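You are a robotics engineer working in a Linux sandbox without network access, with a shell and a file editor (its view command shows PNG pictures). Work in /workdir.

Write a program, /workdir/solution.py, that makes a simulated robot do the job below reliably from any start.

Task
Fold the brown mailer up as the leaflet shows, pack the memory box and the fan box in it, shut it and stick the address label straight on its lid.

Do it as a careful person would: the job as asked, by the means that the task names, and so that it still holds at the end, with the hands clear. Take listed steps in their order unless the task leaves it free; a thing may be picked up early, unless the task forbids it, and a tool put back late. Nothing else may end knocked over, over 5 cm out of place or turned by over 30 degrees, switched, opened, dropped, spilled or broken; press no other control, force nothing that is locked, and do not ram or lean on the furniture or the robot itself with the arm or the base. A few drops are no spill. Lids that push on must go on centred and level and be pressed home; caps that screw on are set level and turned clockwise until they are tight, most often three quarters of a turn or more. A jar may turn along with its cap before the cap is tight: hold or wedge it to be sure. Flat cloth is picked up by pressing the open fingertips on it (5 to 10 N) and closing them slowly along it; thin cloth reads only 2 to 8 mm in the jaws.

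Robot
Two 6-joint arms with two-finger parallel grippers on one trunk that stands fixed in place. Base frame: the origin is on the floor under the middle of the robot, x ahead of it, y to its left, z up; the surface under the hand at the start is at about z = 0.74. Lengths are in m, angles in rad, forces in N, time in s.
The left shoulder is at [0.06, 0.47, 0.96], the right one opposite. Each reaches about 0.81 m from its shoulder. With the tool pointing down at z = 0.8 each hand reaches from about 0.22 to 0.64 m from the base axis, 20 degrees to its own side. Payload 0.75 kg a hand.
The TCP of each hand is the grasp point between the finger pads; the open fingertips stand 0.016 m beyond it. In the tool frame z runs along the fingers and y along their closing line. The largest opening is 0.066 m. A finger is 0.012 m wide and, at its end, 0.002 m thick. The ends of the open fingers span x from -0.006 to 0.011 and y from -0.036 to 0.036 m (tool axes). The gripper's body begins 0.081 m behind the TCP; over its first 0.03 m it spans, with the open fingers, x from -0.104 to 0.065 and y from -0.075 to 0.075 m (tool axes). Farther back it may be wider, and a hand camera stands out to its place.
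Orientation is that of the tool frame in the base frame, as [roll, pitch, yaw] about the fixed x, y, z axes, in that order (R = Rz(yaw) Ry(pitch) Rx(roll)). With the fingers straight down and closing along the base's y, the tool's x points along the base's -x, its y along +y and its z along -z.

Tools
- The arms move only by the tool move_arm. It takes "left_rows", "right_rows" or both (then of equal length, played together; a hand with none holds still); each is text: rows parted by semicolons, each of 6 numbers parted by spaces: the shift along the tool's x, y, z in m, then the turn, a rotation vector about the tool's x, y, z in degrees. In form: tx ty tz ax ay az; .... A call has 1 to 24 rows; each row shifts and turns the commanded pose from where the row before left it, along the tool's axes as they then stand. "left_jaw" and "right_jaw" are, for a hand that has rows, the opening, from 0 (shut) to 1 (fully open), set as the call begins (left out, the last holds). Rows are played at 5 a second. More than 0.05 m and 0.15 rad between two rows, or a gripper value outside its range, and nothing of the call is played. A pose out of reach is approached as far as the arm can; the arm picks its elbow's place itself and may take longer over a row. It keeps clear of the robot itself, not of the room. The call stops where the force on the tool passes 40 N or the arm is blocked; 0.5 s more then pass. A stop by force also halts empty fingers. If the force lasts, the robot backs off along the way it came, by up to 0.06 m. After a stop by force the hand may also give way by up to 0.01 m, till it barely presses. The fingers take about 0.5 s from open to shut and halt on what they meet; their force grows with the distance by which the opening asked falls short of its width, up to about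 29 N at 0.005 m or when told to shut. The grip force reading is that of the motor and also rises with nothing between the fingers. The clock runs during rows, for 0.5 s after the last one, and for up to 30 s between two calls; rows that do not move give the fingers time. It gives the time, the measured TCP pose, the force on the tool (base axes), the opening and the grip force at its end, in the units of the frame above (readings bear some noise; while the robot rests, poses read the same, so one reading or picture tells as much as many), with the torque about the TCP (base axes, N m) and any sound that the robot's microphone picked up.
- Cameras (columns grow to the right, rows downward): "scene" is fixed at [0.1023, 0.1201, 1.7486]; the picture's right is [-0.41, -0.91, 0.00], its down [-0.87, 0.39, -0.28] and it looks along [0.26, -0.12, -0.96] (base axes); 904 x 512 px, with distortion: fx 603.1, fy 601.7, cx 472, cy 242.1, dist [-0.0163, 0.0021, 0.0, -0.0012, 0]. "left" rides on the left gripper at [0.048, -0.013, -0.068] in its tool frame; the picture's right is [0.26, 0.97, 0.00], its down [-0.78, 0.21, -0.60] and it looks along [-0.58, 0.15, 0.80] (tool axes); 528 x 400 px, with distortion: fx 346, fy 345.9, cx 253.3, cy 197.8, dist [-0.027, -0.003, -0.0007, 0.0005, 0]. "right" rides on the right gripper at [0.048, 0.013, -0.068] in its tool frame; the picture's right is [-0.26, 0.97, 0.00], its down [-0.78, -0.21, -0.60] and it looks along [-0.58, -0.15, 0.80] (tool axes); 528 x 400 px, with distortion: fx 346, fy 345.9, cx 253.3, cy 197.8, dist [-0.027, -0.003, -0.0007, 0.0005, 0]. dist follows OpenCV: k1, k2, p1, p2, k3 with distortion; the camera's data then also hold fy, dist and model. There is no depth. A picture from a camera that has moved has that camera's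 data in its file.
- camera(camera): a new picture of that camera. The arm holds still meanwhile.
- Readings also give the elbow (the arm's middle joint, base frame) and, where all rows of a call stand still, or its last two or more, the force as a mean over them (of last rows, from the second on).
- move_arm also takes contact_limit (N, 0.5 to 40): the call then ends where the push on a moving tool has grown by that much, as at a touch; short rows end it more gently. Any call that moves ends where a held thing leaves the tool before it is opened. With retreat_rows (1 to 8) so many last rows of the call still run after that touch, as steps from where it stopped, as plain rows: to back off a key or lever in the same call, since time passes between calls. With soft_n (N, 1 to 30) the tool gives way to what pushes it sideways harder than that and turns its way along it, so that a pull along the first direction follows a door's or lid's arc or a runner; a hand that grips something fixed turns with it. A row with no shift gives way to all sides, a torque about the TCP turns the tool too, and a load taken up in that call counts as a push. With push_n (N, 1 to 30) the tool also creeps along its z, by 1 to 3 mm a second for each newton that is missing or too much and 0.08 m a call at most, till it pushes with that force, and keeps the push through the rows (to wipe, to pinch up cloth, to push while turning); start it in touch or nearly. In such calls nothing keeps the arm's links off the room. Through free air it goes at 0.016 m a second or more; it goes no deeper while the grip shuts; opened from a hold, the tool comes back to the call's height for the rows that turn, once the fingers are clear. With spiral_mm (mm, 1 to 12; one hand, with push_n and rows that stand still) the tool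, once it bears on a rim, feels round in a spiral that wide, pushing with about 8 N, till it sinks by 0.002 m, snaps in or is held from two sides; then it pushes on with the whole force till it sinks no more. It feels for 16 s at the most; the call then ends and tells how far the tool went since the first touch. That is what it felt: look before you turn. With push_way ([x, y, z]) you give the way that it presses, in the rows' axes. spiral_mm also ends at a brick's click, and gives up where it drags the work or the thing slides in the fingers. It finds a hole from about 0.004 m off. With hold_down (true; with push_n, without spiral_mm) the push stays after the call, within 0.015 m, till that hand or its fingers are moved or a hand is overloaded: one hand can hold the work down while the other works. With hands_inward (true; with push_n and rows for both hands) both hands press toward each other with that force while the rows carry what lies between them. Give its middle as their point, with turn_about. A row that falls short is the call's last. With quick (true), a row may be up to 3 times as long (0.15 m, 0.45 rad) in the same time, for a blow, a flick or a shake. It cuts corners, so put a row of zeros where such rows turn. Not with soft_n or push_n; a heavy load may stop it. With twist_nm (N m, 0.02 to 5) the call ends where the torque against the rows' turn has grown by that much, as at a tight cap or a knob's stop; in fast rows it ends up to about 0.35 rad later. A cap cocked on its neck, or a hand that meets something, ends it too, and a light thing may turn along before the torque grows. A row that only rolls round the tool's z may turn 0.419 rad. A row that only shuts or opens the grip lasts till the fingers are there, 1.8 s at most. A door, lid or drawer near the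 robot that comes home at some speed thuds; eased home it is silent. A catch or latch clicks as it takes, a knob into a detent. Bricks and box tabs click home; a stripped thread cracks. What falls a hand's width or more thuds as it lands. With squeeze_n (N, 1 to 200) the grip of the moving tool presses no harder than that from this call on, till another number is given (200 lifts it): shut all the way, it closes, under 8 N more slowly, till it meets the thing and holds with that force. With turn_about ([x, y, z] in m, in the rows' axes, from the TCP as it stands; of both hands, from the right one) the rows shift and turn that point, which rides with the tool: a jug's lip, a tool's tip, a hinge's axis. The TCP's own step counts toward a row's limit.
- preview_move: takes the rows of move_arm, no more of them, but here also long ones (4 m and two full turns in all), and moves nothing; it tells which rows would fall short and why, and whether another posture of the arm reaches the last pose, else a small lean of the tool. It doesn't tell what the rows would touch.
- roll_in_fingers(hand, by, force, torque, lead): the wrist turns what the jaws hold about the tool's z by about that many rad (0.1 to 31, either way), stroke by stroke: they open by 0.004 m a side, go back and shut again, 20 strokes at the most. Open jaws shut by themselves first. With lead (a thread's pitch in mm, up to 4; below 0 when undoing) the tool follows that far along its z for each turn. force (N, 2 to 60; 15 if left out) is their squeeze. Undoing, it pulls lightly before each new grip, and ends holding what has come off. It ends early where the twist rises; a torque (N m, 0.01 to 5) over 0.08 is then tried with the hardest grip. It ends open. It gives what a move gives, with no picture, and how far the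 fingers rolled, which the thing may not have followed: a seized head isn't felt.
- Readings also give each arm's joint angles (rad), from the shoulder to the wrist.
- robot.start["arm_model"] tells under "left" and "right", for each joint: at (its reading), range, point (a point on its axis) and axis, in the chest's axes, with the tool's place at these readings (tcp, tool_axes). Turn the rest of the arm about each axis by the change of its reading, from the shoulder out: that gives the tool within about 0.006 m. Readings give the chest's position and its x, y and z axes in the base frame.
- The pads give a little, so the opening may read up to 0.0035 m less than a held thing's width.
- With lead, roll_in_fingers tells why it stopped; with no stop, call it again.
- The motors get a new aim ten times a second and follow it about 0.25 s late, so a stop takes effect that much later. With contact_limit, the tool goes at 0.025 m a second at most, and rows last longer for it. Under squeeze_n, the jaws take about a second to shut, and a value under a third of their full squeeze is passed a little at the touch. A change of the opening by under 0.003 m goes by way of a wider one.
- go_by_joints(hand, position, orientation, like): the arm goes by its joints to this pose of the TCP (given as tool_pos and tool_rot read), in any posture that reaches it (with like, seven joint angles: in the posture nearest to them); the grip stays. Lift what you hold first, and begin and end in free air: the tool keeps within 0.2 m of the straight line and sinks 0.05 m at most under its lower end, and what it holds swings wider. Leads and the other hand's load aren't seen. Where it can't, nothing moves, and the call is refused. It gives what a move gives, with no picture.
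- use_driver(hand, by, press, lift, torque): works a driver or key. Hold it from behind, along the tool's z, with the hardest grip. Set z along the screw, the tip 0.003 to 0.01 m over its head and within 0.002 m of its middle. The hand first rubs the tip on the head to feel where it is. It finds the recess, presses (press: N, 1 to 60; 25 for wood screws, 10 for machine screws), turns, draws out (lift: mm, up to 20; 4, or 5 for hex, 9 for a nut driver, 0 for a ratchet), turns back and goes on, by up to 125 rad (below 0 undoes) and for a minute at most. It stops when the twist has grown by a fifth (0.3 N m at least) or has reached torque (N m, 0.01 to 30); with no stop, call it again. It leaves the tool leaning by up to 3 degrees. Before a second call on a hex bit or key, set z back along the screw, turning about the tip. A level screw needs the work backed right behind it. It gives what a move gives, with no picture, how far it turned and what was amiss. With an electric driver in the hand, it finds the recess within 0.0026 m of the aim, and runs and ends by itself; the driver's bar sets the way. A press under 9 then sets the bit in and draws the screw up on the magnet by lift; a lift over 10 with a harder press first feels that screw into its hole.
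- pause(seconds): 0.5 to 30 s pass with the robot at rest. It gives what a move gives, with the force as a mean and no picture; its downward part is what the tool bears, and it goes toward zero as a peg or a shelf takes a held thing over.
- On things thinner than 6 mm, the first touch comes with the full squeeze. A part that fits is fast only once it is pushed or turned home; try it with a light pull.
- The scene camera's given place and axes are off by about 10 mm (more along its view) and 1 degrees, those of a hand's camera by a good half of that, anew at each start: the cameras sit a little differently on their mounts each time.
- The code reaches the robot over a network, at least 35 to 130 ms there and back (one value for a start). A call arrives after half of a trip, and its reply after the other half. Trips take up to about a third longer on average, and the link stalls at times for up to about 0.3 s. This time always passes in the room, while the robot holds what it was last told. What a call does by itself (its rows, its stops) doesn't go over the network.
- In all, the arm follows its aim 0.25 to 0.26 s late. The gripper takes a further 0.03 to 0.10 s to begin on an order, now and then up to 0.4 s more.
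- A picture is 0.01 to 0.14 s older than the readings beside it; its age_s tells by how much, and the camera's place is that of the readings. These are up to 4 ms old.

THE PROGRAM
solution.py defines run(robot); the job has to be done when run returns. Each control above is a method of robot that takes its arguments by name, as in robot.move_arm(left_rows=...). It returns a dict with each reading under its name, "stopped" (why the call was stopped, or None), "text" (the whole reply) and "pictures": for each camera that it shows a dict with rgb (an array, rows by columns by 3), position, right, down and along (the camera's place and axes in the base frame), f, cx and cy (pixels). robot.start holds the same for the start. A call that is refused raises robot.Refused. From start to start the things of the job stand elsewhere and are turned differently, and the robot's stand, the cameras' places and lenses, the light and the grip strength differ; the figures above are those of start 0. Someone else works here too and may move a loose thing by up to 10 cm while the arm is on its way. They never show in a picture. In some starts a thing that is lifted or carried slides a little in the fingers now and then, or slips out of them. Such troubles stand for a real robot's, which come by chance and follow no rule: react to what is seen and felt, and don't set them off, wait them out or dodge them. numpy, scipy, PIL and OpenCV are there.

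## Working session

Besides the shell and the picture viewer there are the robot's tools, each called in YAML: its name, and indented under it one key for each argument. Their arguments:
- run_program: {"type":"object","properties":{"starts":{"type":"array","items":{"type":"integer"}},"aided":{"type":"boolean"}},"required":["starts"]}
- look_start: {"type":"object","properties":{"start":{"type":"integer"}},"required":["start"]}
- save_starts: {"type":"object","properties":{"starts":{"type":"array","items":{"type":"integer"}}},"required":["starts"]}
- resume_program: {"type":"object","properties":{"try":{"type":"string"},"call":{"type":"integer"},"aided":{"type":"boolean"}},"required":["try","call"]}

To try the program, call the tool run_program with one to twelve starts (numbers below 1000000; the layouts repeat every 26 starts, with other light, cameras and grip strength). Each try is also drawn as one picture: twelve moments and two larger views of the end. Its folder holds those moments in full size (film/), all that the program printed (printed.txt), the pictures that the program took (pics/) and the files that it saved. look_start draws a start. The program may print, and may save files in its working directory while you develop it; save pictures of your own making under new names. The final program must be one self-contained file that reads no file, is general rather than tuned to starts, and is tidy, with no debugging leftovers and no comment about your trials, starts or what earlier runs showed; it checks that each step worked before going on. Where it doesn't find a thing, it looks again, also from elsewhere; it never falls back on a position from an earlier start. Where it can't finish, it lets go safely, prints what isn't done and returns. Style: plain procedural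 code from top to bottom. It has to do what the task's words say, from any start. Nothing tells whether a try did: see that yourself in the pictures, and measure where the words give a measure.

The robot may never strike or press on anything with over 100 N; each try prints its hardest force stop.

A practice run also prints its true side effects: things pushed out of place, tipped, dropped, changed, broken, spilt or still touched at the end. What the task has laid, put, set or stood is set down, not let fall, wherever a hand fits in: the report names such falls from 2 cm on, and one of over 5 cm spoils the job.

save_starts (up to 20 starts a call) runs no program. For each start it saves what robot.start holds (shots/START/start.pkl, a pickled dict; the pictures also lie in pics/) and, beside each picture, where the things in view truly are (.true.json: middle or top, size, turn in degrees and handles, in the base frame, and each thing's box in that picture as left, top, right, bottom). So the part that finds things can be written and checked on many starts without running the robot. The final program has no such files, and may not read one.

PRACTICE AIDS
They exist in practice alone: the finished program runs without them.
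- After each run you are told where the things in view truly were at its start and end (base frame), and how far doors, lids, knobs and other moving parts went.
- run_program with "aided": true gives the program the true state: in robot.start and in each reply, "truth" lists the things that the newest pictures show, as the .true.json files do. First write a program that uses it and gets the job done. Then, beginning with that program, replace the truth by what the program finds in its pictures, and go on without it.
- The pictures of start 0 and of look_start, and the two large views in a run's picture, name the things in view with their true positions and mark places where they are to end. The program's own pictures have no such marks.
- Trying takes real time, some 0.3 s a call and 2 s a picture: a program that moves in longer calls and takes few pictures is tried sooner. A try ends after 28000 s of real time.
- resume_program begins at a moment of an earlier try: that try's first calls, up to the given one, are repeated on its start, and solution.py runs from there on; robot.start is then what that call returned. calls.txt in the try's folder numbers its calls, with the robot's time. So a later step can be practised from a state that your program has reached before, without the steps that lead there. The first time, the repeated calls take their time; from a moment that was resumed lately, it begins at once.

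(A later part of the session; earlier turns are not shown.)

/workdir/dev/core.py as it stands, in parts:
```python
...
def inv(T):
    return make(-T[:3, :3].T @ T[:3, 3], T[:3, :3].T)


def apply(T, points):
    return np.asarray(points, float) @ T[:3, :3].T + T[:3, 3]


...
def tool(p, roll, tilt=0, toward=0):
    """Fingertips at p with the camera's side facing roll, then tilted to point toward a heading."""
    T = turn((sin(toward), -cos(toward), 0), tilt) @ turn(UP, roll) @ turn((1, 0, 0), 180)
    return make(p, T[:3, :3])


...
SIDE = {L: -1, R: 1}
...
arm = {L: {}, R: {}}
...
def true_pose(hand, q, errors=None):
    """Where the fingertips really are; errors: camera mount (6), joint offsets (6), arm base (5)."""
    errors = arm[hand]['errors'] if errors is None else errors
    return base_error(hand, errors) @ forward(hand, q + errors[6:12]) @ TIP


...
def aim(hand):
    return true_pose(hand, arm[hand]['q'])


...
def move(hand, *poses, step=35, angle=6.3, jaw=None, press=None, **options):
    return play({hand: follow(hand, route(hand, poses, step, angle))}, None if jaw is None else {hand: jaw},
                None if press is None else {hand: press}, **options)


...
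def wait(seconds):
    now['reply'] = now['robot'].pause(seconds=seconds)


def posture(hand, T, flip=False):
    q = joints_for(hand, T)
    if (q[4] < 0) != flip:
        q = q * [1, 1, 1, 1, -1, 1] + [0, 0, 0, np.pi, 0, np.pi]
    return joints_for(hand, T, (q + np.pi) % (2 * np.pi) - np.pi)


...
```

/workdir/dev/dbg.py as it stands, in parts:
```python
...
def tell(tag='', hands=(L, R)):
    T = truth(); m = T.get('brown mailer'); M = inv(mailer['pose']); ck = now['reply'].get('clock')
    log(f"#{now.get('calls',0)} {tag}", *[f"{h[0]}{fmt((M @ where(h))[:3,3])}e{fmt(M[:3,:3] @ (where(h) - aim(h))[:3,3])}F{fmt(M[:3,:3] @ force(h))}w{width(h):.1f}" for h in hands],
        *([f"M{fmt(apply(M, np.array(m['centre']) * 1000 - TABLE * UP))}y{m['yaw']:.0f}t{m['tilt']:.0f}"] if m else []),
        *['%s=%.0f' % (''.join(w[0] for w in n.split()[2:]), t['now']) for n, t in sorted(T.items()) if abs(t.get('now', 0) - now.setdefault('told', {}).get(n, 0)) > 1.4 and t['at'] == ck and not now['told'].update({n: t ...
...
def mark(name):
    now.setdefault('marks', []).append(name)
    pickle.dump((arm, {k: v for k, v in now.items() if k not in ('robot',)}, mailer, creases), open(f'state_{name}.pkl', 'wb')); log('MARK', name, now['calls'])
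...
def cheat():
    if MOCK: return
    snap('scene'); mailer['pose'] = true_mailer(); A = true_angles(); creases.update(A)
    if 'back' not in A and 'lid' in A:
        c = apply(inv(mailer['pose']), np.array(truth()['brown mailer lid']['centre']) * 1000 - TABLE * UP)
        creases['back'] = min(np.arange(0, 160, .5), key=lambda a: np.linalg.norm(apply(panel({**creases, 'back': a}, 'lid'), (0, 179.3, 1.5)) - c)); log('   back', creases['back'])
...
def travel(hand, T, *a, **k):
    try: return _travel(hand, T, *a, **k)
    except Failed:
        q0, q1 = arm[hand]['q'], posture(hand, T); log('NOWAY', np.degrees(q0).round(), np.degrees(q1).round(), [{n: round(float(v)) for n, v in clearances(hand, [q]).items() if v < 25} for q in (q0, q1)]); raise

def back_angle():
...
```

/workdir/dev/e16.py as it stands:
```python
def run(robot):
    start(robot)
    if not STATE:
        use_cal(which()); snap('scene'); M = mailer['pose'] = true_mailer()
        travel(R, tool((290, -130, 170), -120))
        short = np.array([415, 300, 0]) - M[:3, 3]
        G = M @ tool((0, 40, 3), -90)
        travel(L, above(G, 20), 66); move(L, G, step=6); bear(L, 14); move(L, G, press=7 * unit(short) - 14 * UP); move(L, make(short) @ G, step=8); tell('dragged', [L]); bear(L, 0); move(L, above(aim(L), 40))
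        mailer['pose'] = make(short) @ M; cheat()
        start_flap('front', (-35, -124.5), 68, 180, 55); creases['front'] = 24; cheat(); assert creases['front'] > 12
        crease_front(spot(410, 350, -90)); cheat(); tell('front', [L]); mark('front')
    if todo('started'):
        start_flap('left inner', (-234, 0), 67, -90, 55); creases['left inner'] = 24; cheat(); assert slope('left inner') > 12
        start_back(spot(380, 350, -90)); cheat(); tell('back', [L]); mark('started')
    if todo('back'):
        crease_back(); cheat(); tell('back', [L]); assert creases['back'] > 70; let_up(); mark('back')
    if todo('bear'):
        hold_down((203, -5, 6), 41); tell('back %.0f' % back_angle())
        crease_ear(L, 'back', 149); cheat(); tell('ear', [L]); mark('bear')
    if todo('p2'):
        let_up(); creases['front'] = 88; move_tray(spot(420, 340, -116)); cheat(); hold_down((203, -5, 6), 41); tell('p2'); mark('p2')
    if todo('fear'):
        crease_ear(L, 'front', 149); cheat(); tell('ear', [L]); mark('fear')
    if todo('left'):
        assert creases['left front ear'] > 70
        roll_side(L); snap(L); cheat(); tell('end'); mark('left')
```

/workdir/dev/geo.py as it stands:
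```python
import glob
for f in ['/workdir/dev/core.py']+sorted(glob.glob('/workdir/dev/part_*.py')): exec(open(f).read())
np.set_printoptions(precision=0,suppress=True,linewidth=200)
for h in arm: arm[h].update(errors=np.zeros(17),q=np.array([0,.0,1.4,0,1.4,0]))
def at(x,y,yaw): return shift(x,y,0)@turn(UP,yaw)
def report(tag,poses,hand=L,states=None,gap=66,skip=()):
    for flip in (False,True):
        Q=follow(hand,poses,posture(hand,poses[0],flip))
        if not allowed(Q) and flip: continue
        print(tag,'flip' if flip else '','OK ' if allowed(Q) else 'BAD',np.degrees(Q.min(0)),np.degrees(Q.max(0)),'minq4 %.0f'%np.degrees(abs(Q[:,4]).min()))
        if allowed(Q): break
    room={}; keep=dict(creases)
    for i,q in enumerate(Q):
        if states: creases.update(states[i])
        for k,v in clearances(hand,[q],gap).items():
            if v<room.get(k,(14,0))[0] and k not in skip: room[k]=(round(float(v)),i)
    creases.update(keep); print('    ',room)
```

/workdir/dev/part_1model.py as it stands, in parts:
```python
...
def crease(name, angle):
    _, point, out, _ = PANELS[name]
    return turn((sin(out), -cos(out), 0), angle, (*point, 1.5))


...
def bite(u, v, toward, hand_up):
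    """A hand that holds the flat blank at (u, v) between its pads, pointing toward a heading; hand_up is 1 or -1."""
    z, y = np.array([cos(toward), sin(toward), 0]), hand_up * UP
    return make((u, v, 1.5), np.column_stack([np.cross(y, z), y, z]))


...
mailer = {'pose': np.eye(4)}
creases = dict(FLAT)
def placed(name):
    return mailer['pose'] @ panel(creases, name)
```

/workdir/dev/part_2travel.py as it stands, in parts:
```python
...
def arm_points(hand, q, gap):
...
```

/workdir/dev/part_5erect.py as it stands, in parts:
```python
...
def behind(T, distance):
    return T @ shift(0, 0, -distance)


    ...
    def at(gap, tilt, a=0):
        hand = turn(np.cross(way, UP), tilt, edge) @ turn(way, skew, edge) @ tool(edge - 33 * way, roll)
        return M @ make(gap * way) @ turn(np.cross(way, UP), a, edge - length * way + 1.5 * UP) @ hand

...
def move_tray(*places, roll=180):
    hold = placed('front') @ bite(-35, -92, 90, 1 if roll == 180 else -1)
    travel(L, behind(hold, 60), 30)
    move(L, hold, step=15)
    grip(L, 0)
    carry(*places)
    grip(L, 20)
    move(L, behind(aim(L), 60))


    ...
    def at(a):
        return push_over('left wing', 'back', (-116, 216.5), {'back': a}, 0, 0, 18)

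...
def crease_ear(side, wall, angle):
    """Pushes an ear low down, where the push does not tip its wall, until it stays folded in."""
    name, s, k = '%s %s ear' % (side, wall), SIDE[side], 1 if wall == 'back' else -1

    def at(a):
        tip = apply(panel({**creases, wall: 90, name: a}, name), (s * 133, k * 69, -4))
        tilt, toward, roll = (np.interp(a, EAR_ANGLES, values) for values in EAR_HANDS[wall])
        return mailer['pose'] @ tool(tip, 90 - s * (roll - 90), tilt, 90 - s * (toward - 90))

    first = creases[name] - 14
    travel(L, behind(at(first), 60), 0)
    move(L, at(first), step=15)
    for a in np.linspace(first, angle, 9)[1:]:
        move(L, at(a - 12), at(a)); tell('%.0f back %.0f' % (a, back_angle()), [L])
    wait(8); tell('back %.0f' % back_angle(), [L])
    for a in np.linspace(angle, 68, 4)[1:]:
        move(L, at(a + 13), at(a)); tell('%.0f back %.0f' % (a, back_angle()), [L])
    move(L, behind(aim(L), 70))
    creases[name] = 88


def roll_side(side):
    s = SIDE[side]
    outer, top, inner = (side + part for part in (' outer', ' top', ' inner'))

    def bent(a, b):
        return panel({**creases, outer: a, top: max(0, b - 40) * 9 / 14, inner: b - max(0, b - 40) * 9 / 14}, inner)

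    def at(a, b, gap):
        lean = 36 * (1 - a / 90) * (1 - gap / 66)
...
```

View /workdir/runs/030_start0/film.png

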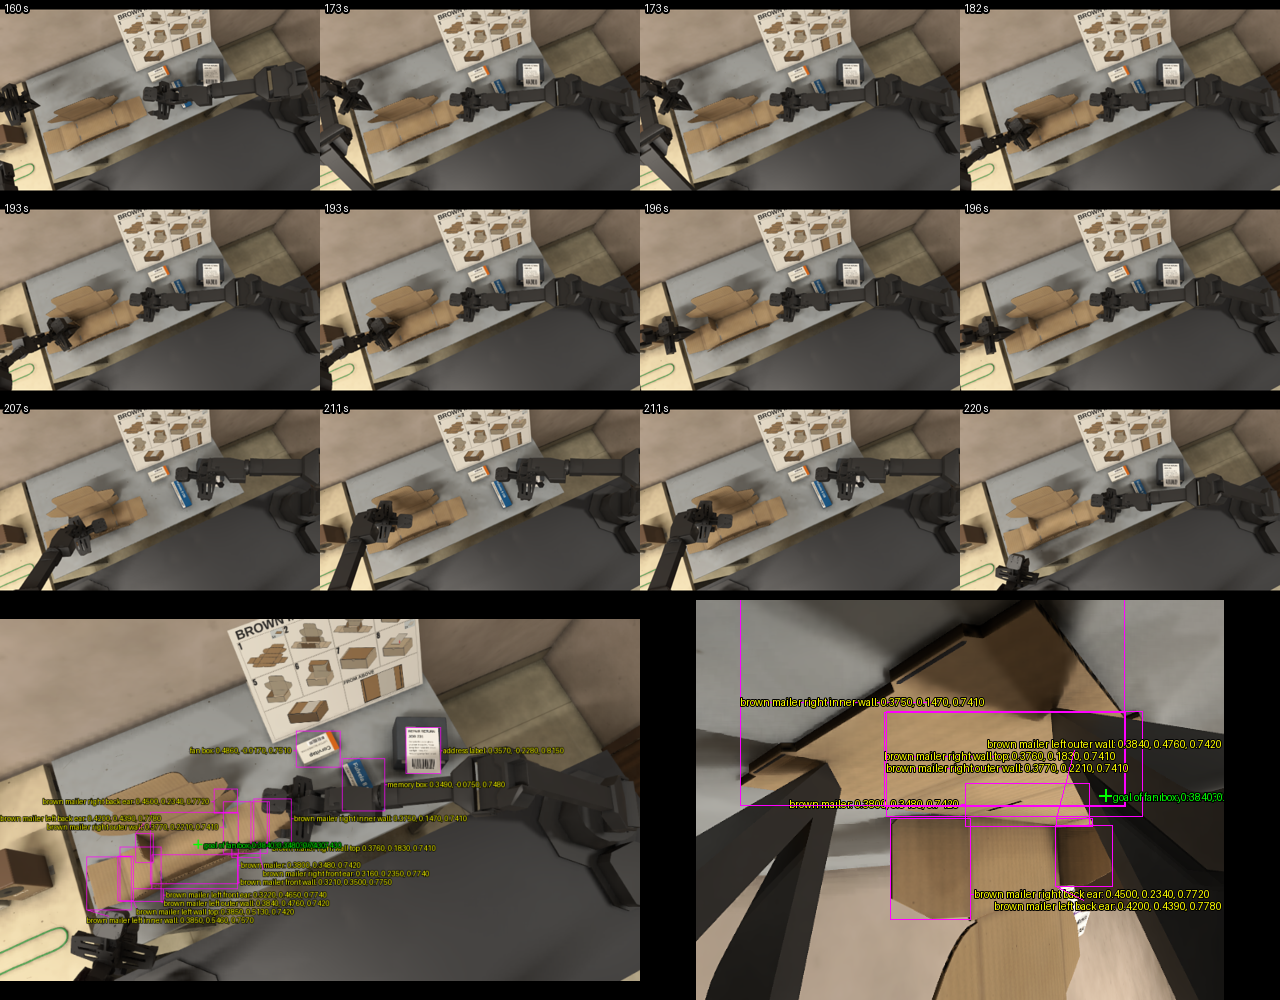

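```bash
cd /workdir
python3 - <<'P'
s=open('dev/part_5erect.py').read()
a=s.index("    for a in np.linspace(first, angle, 9)[1:]:"); b=s.index("    move(L, behind(aim(L), 70))")
s=s[:a]+'''    move(L, *[at(a) for a in np.linspace(first, angle, 20)])
    tell(name, [L])
    wait(8)
    move(L, *[at(a) for a in np.linspace(angle, 68, 8)])
'''+s[b:]
s=s.replace("k * 69, -4","k * 74, -4")
s=s.replace("""    hold = placed('front') @ bite(-35, -92, 90, 1 if roll == 180 else -1)
    travel(L, behind(hold, 60), 30)""","""    hold = mailer['pose'] @ crease('front', 86) @ bite(-35, -95, 90, 1 if roll == 180 else -1)
    travel(L, behind(hold, 55), 56)""")
s=s.replace("def roll_side(side):",'''def right_walls(side):
    """Nudges the front and back walls upright, so that their ears lie low enough for the side to roll over them."""
    s, M = SIDE[side], mailer['pose']
    for wall, path in (('back', [tool((s * 128, v, 140), 90 - s * 15, 25, 90 + 90 * s) for v in (112, 52)]),
                       ('front', [tool((s * 60, v, 52), 90 - s * 15) for v in (-98, -61)])):
        travel(L, behind(M @ path[0], 45), 0)
        move(L, *[M @ T for T in path], M @ path[1], step=9)
        tell('nudged back %.0f' % back_angle(), [L])
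        move(L, M @ path[0], behind(M @ path[0], 45))
        creases[wall] = 88


def roll_side(side):''')
open('dev/part_5erect.py','w').write(s)
s=open('dev/e16.py').read()
s=s.replace(" creases['front'] = 88;","").replace("        roll_side(L);","        right_walls(L); cheat(); tell('walls', [L]); mark('walls'); roll_side(L);")
open('dev/e16.py','w').write(s)
P
dev/b e16; python3 dev/mock.py 0 && dev/b e16 030_start0 bear
```

```text
17:47:58
               None if press is None else {hand: press}, **options)
  File "/workdir/solution.py", line 780, in play
    return _play(joints, *a, **k)
  File "/workdir/solution.py", line 255, in play
    raise Failed('the %s arm does not reach' % hand)
<run_path>.Failed: the left arm does not reach

107,-1,1)y-90t0
MARK p2 96
#99 left front ear l(-57,-25,22)e(-1,4,3)F(0,-0,0)w0.0 M(107,-1,1)y-90t0
#102 ear l(-156,-41,85)e(-8,5,13)F(0,-0,0)w0.0 M(107,-1,1)y-90t0
MARK fear 102
#105 nudged back -0 l(-132,54,156)e(-4,2,16)F(0,-0,0)w0.0 M(107,-1,1)y-90t0
NOT ALLOWED left [364.9 433.6  52. ] [  7.   12.  128.9  -0.6  41.1 173.3]
```

```bash
cd /workdir && sed -i 's/tool((s \* 60, v, 52), 90 - s \* 15)/tool((s * 60, v, 52), 90 - s * 90)/' dev/part_5erect.py; dev/b e16; python3 dev/mock.py 0 && dev/b e16 030_start0 bear
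```

```text
17:48:35
mock ok 265 s 4 pictures
17:48:41runs/030_start0/state_bear.pkl counter 100 clock 195.7 [['97', '195.7', 's', 'move_arm'], ['98', '195.8', 's', 'camera']]
```

resume_program:
  try: "030_start0"
  call: 97
  aided: true

```text
start 0: the program ran to its end; ended at 296 s after 51 calls; force stops 2, the hardest at 40 N; side effects: none; picture: runs/031_start0/film.png
truly, at the start (base frame, m): brown mailer middle [0.372, 0.244, 0.741], turned -90.0 degrees; memory box middle [0.349, -0.075, 0.748], turned 179.0 degrees; brown mailer inside top [0.376, 0.244, 0.743], turned -90.0 degrees; fan box middle [0.486, -0.017, 0.751], turned 91.0 degrees; address label middle [0.357, -0.228, 0.815], turned -115.0 degrees; brown mailer back wall middle [0.463, 0.244, 0.741], turned to -0.0 degrees (shut 90.0, open 0.0); brown mailer right back ear middle [0.462, 0.129, 0.741], turned to 0.0 degrees (shut 90.0, open 0.0); brown mailer lid middle [0.552, 0.244, 0.741], turned to -0.0 degrees (shut 90.0, open 0.0); brown mailer left back ear middle [0.461, 0.359, 0.741], turned to 0.0 degrees (shut 90.0, open 0.0); brown mailer right outer wall middle [0.373, 0.116, 0.741], turned to -0.0 degrees (shut 90.0, open 0.0); brown mailer right inner wall middle [0.373, 0.042, 0.741], turned to 0.0 degrees (shut 90.0, open 0.0); brown mailer left outer wall middle [0.372, 0.371, 0.741], turned to -0.0 degrees (shut 90.0, open 0.0); brown mailer front wall middle [0.282, 0.243, 0.741], turned to 0.0 degrees (shut 90.0, open 0.0); label feeder middle [0.381, -0.24, 0.777], turned -115.0 degrees; brown mailer right lid wing middle [0.552, 0.137, 0.741], turned to 0.0 degrees (shut 90.0, open 0.0); brown mailer left lid wing middle [0.551, 0.351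, 0.741], turned to 0.0 degrees (shut 90.0, open 0.0)
truly, at the end (base frame, m): brown mailer middle [0.42, 0.338, 0.741], turned -116.0 degrees; memory box middle [0.349, -0.075, 0.748], turned 179.0 degrees; brown mailer inside top [0.424, 0.336, 0.743], turned -116.0 degrees; fan box middle [0.486, -0.017, 0.751], turned 91.0 degrees; address label middle [0.357, -0.228, 0.815], turned -115.0 degrees; brown mailer right inner wall middle [0.332, 0.157, 0.742], turned to 0.2 degrees (shut 90.0, open 0.0); brown mailer right wall top middle [0.348, 0.19, 0.742], turned to -0.2 degrees (shut 90.0, open 0.0); brown mailer left lid wing middle [0.515, 0.411, 0.864], turned to 1.3 degrees (shut 90.0, open 0.0); brown mailer left front ear middle [0.43, 0.436, 0.776], turned to 84.4 degrees (shut 90.0, open 0.0); brown mailer right outer wall middle [0.364, 0.223, 0.742], turned to 0.0 degrees (shut 90.0, open 0.0); brown mailer left back ear middle [0.488, 0.406, 0.774], turned to 86.6 degrees (shut 90.0, open 0.0); brown mailer lid middle [0.468, 0.314, 0.864], turned to 1.3 degrees (shut 90.0, open 0.0); brown mailer right front ear middle [0.314, 0.262, 0.774], turned to -6.3 degrees (shut 90.0, open 0.0); brown mailer right back ear middle [0.431, 0.207, 0.774], turned to -25.3 degrees (shut 90.0, open 0.0); brown mailer left outer wall middle [0.476, 0.452, 0.742], turned to 0.0 degrees (shut 90.0, open 0.0); brown mailer front wall middle [0.367, 0.364, 0.775], turned to 85.7 degrees (shut 90.0, open 0.0)
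truly, parts that move: brown mailer back wall turns from 90 (shut) to 0 (open) degrees: -0 at the start, -0 to 92.1 on the way, 90.6 at the end; brown mailer right back ear turns from 90 (shut) to 0 (open) degrees: 0 at the start, -25.4 to 0 on the way, -25.3 at the end; brown mailer lid turns from 90 (shut) to 0 (open) degrees: -0 at the start, -0 to 3.5 on the way, 1.3 at the end; brown mailer left back ear turns from 90 (shut) to 0 (open) degrees: 0 at the start, -25.4 to 146.7 on the way, 86.6 at the end; brown mailer right outer wall turns from 90 (shut) to 0 (open) degrees: -0 at the start, -0 to 2 on the way, 0 at the end; brown mailer right inner wall turns from 90 (shut) to 0 (open) degrees: 0 at the start, 0 to 0.3 on the way, 0.2 at the end; brown mailer left outer wall turns from 90 (shut) to 0 (open) degrees: -0 at the start, -0.6 to 0.1 on the way, 0 at the end; brown mailer front wall turns from 90 (shut) to 0 (open) degrees: 0 at the start, 0 to 92.4 on the way, 85.7 at the end
```

```bash
cd /workdir && dev/r 3 0.9
```

```text
runs/031_start0 17:51:22
#107 carried l(-34,-58,41)e(1,1,1)F(4,-6,6)w1.9 M(2,1,1)y-115t0 fw=86
#113 p2 l(-40,-63,102)e(-2,1,2)F(0,1,-4)w20.0 r(204,-7,5)e(1,-2,-1)F(-4,-0,14)w66.1 M(0,0,2)y-115t0
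MARK p2 113
#116 left front ear l(-58,-27,18)e(-2,2,-1)F(3,-5,3)w0.0 M(1,0,1)y-115t0 fw=80 lfe=143
#120 ear l(-153,-46,70)e(-4,0,-2)F(1,-0,-4)w0.0 M(0,0,1)y-115t0 lfe=84
MARK fear 120
#123 nudged back 92 l(-129,54,141)e(-1,2,1)F(-6,11,-1)w0.0 M(0,0,2)y-115t0 llw=6 l=4
#127 nudged back 92 l(-61,-61,53)e(-1,-0,1)F(0,-8,3)w0.0 M(0,0,1)y-115t0 bw=92 fw=92 llw=1
   back 92.0
#129 walls l(-61,-95,98)e(-1,3,1)F(2,-0,-4)w0.0 M(0,0,1)y-115t0 fw=86 l=1
MARK walls 129
  !! 131 {'stopped': 'stopped in row 17 (left hand): the force on the tool passed its limit at 40 N (the readings are from after the'}
  !! 132 {'stopped': 'stopped in row 4 (left hand): the force on the tool passed its limit at 40 N (the readings are from after the '}
#132 inner l(-236,-32,94)e(0,0,0)F(-5,5,2)w0.0 M(0,0,2)y-115t0
#133 outer l(-173,-9,79)e(-4,1,9)F(-5,8,-3)w12.0 M(0,0,1)y-115t0
#134 outer l(-150,-8,96)e(-2,2,10)F(-5,7,-2)w23.9 M(0,0,1)y-115t0
#135 outer l(-125,-8,103)e(-3,2,9)F(-5,7,-3)w35.8 M(0,0,1)y-115t0
#136 outer l(-100,-10,100)e(-3,0,10)F(-3,7,-1)w47.7 M(0,0,1)y-115t0
#137 outer l(-78,-9,86)e(-2,1,9)F(-1,-0,3)w60.3 M(0,0,1)y-115t0
MARK leftover 138
#139 110 l(-75,-9,69)e(-4,1,9)F(-2,1,4)w51.0 M(0,0,1)y-115t0
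#140 125 l(-75,-8,55)e(-3,2,7)F(1,0,2)w47.0 M(0,0,1)y-115t0
#141 138 l(-78,-8,47)e(-2,2,8)F(-0,1,3)w40.8 M(0,0,1)y-115t0
#142 150 l(-81,-10,40)e(-2,0,7)F(2,-4,2)w33.1 M(0,0,1)y-115t0
#143 160 l(-86,-7,36)e(-3,3,7)F(1,-3,1)w26.0 M(1,0,1)y-115t0
#144 170 l(-90,-8,33)e(-3,2,8)F(3,-5,3)w19.0 M(1,0,1)y-115t0
#145 178 l(-93,-8,31)e(-3,2,7)F(2,-5,2)w12.9 M(1,0,1)y-115t0
#146 pinched l(-92,-7,31)e(-2,3,7)F(2,-2,2)w1.8 M(-1,-0,2)y-116t0 bw=91 lfe=89
#148 opened l(-93,-7,31)e(-4,3,8)F(2,-6,1)w29.6 M(-1,-0,1)y-116t0 lfe=84
   back 90.5
#151 end l(-92,-12,103)e(-4,-0,9)F(1,-0,-4)w29.6 r(205,-4,6)e(2,-3,0)F(2,0,0)w66.1 M(0,0,1)y-116t0
MARK left 151
```

```bash
cd /workdir && ls runs/031_start0 runs/031_start0/film; sed -n 126,131p runs/031_start0/calls.txt; python3 - <<'P'
import pickle
exec(open('/workdir/dev/geo.py').read())
a,n,m,c=pickle.load(open('runs/031_start0/state_walls.pkl','rb'))
print(np.degrees(a[L]['q'])); 
for h in arm: arm[h].update(a[h])
mailer.update(m); creases.update(c)
T=behind(m['pose']@tool((-222,-10,5),90,36,0),50); q=posture(L,T); print(np.degrees(q), T[:3,3])
for t in np.linspace(0,1,8):
    qq=a[L]['q']*(1-t)+q*t; P=arm_points(L,qq,0); print(apply(inv(m['pose']),true_pose(L,qq)[:3,3]), P.max(0), P.min(0))
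P
```

```text
runs/031_start0:
calls.txt
film
film.png
log.txt
pics
printed.txt
solution.py
state_fear.pkl
state_left.pkl
state_leftover.pkl
state_p2.pkl
state_walls.pkl

runs/031_start0/film:
00_160s.png
01_173s.png
02_182s.png
03_204s.png
04_211s.png
05_226s.png
06_237s.png
07_250s.png
08_266s.png
09_283s.png
10_296s.png
11_296s.png
126 267.4 s camera
127 273.3 s move_arm
128 277.1 s move_arm
129 278.3 s move_arm
130 280.1 s move_arm
131 281.4 s move_arm
[   8.    4.  128.   -1.   50. -110.]
[-23.  56.  58.  23.  96. 126.] [517. 569.  45.]
[-60. -98.  97.] [430. 502. 532.] [118. 314.  97.]
[-83. -75.  95.] [473. 517. 519.] [156. 327.  95.]
[-107.  -54.   92.] [548. 537. 503.] [191. 379.  91.]
[-132.  -36.   86.] [591. 569. 482.] [222. 415.  84.]
[-160.  -21.   78.] [604. 625. 458.] [249. 451.  76.]
[-190.  -10.   69.] [596. 682. 429.] [272. 480.  66.]
[-221.   -6.   58.] [615. 716. 397.] [289. 514.  55.]
[-251.  -10.   45.] [615. 740. 361.] [300. 552.  44.]
```

View /workdir/start0/pics/000_scene.png

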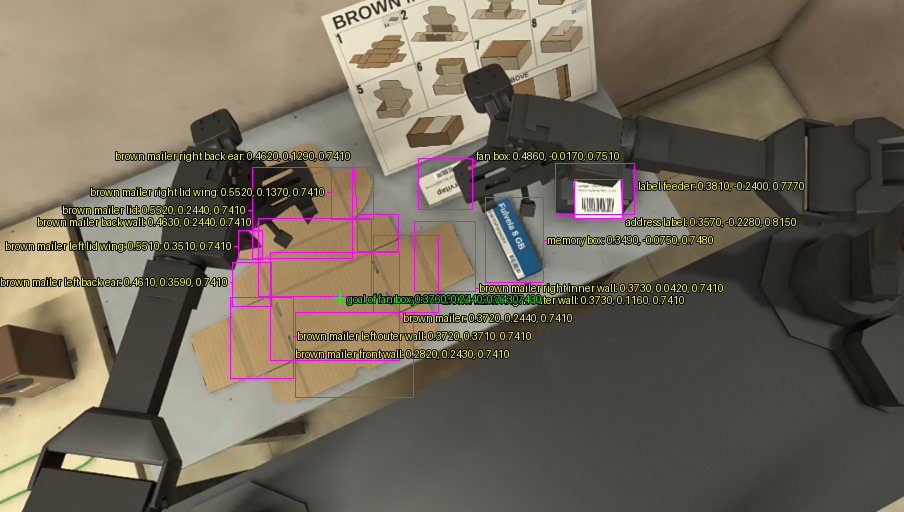

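```bash
cd /workdir && ls dev && wc -l dev/*.py
```

```text
b
cal.pkl
calfit.py
calfit2.py
calfit3.py
calvals.py
core.py
dbg.py
dims.py
e1.py
e10.py
e11.py
e12.py
e13.py
e14.py
e15.py
e16.py
e2.py
e3.py
e4.py
e5.py
e6.py
e7.py
e8.py
e9.py
flatfit.py
geo.py
kfit.py
kin.py
layouts.py
lib0.py
lib1.py
mock.py
mont.py
outline.py
outline2.py
part_1model.py
part_2travel.py
part_5erect.py
r
servofit.py
top.py
   29 dev/calfit.py
   38 dev/calfit2.py
   50 dev/calfit3.py
    1 dev/calvals.py
  325 dev/core.py
   85 dev/dbg.py
   18 dev/dims.py
   18 dev/e1.py
   28 dev/e10.py
   17 dev/e11.py
    8 dev/e12.py
   22 dev/e13.py
   18 dev/e14.py
   20 dev/e15.py
   26 dev/e16.py
   28 dev/e2.py
   26 dev/e3.py
   19 dev/e4.py
   23 dev/e5.py
   27 dev/e6.py
   25 dev/e7.py
   30 dev/e8.py
   23 dev/e9.py
   57 dev/flatfit.py
   17 dev/geo.py
   17 dev/kfit.py
   18 dev/kin.py
   25 dev/layouts.py
   30 dev/lib0.py
   67 dev/lib1.py
   36 dev/mock.py
   12 dev/mont.py
   54 dev/outline.py
   63 dev/outline2.py
   67 dev/part_1model.py
   74 dev/part_2travel.py
  243 dev/part_5erect.py
   19 dev/servofit.py
   11 dev/top.py
 1714 total
```

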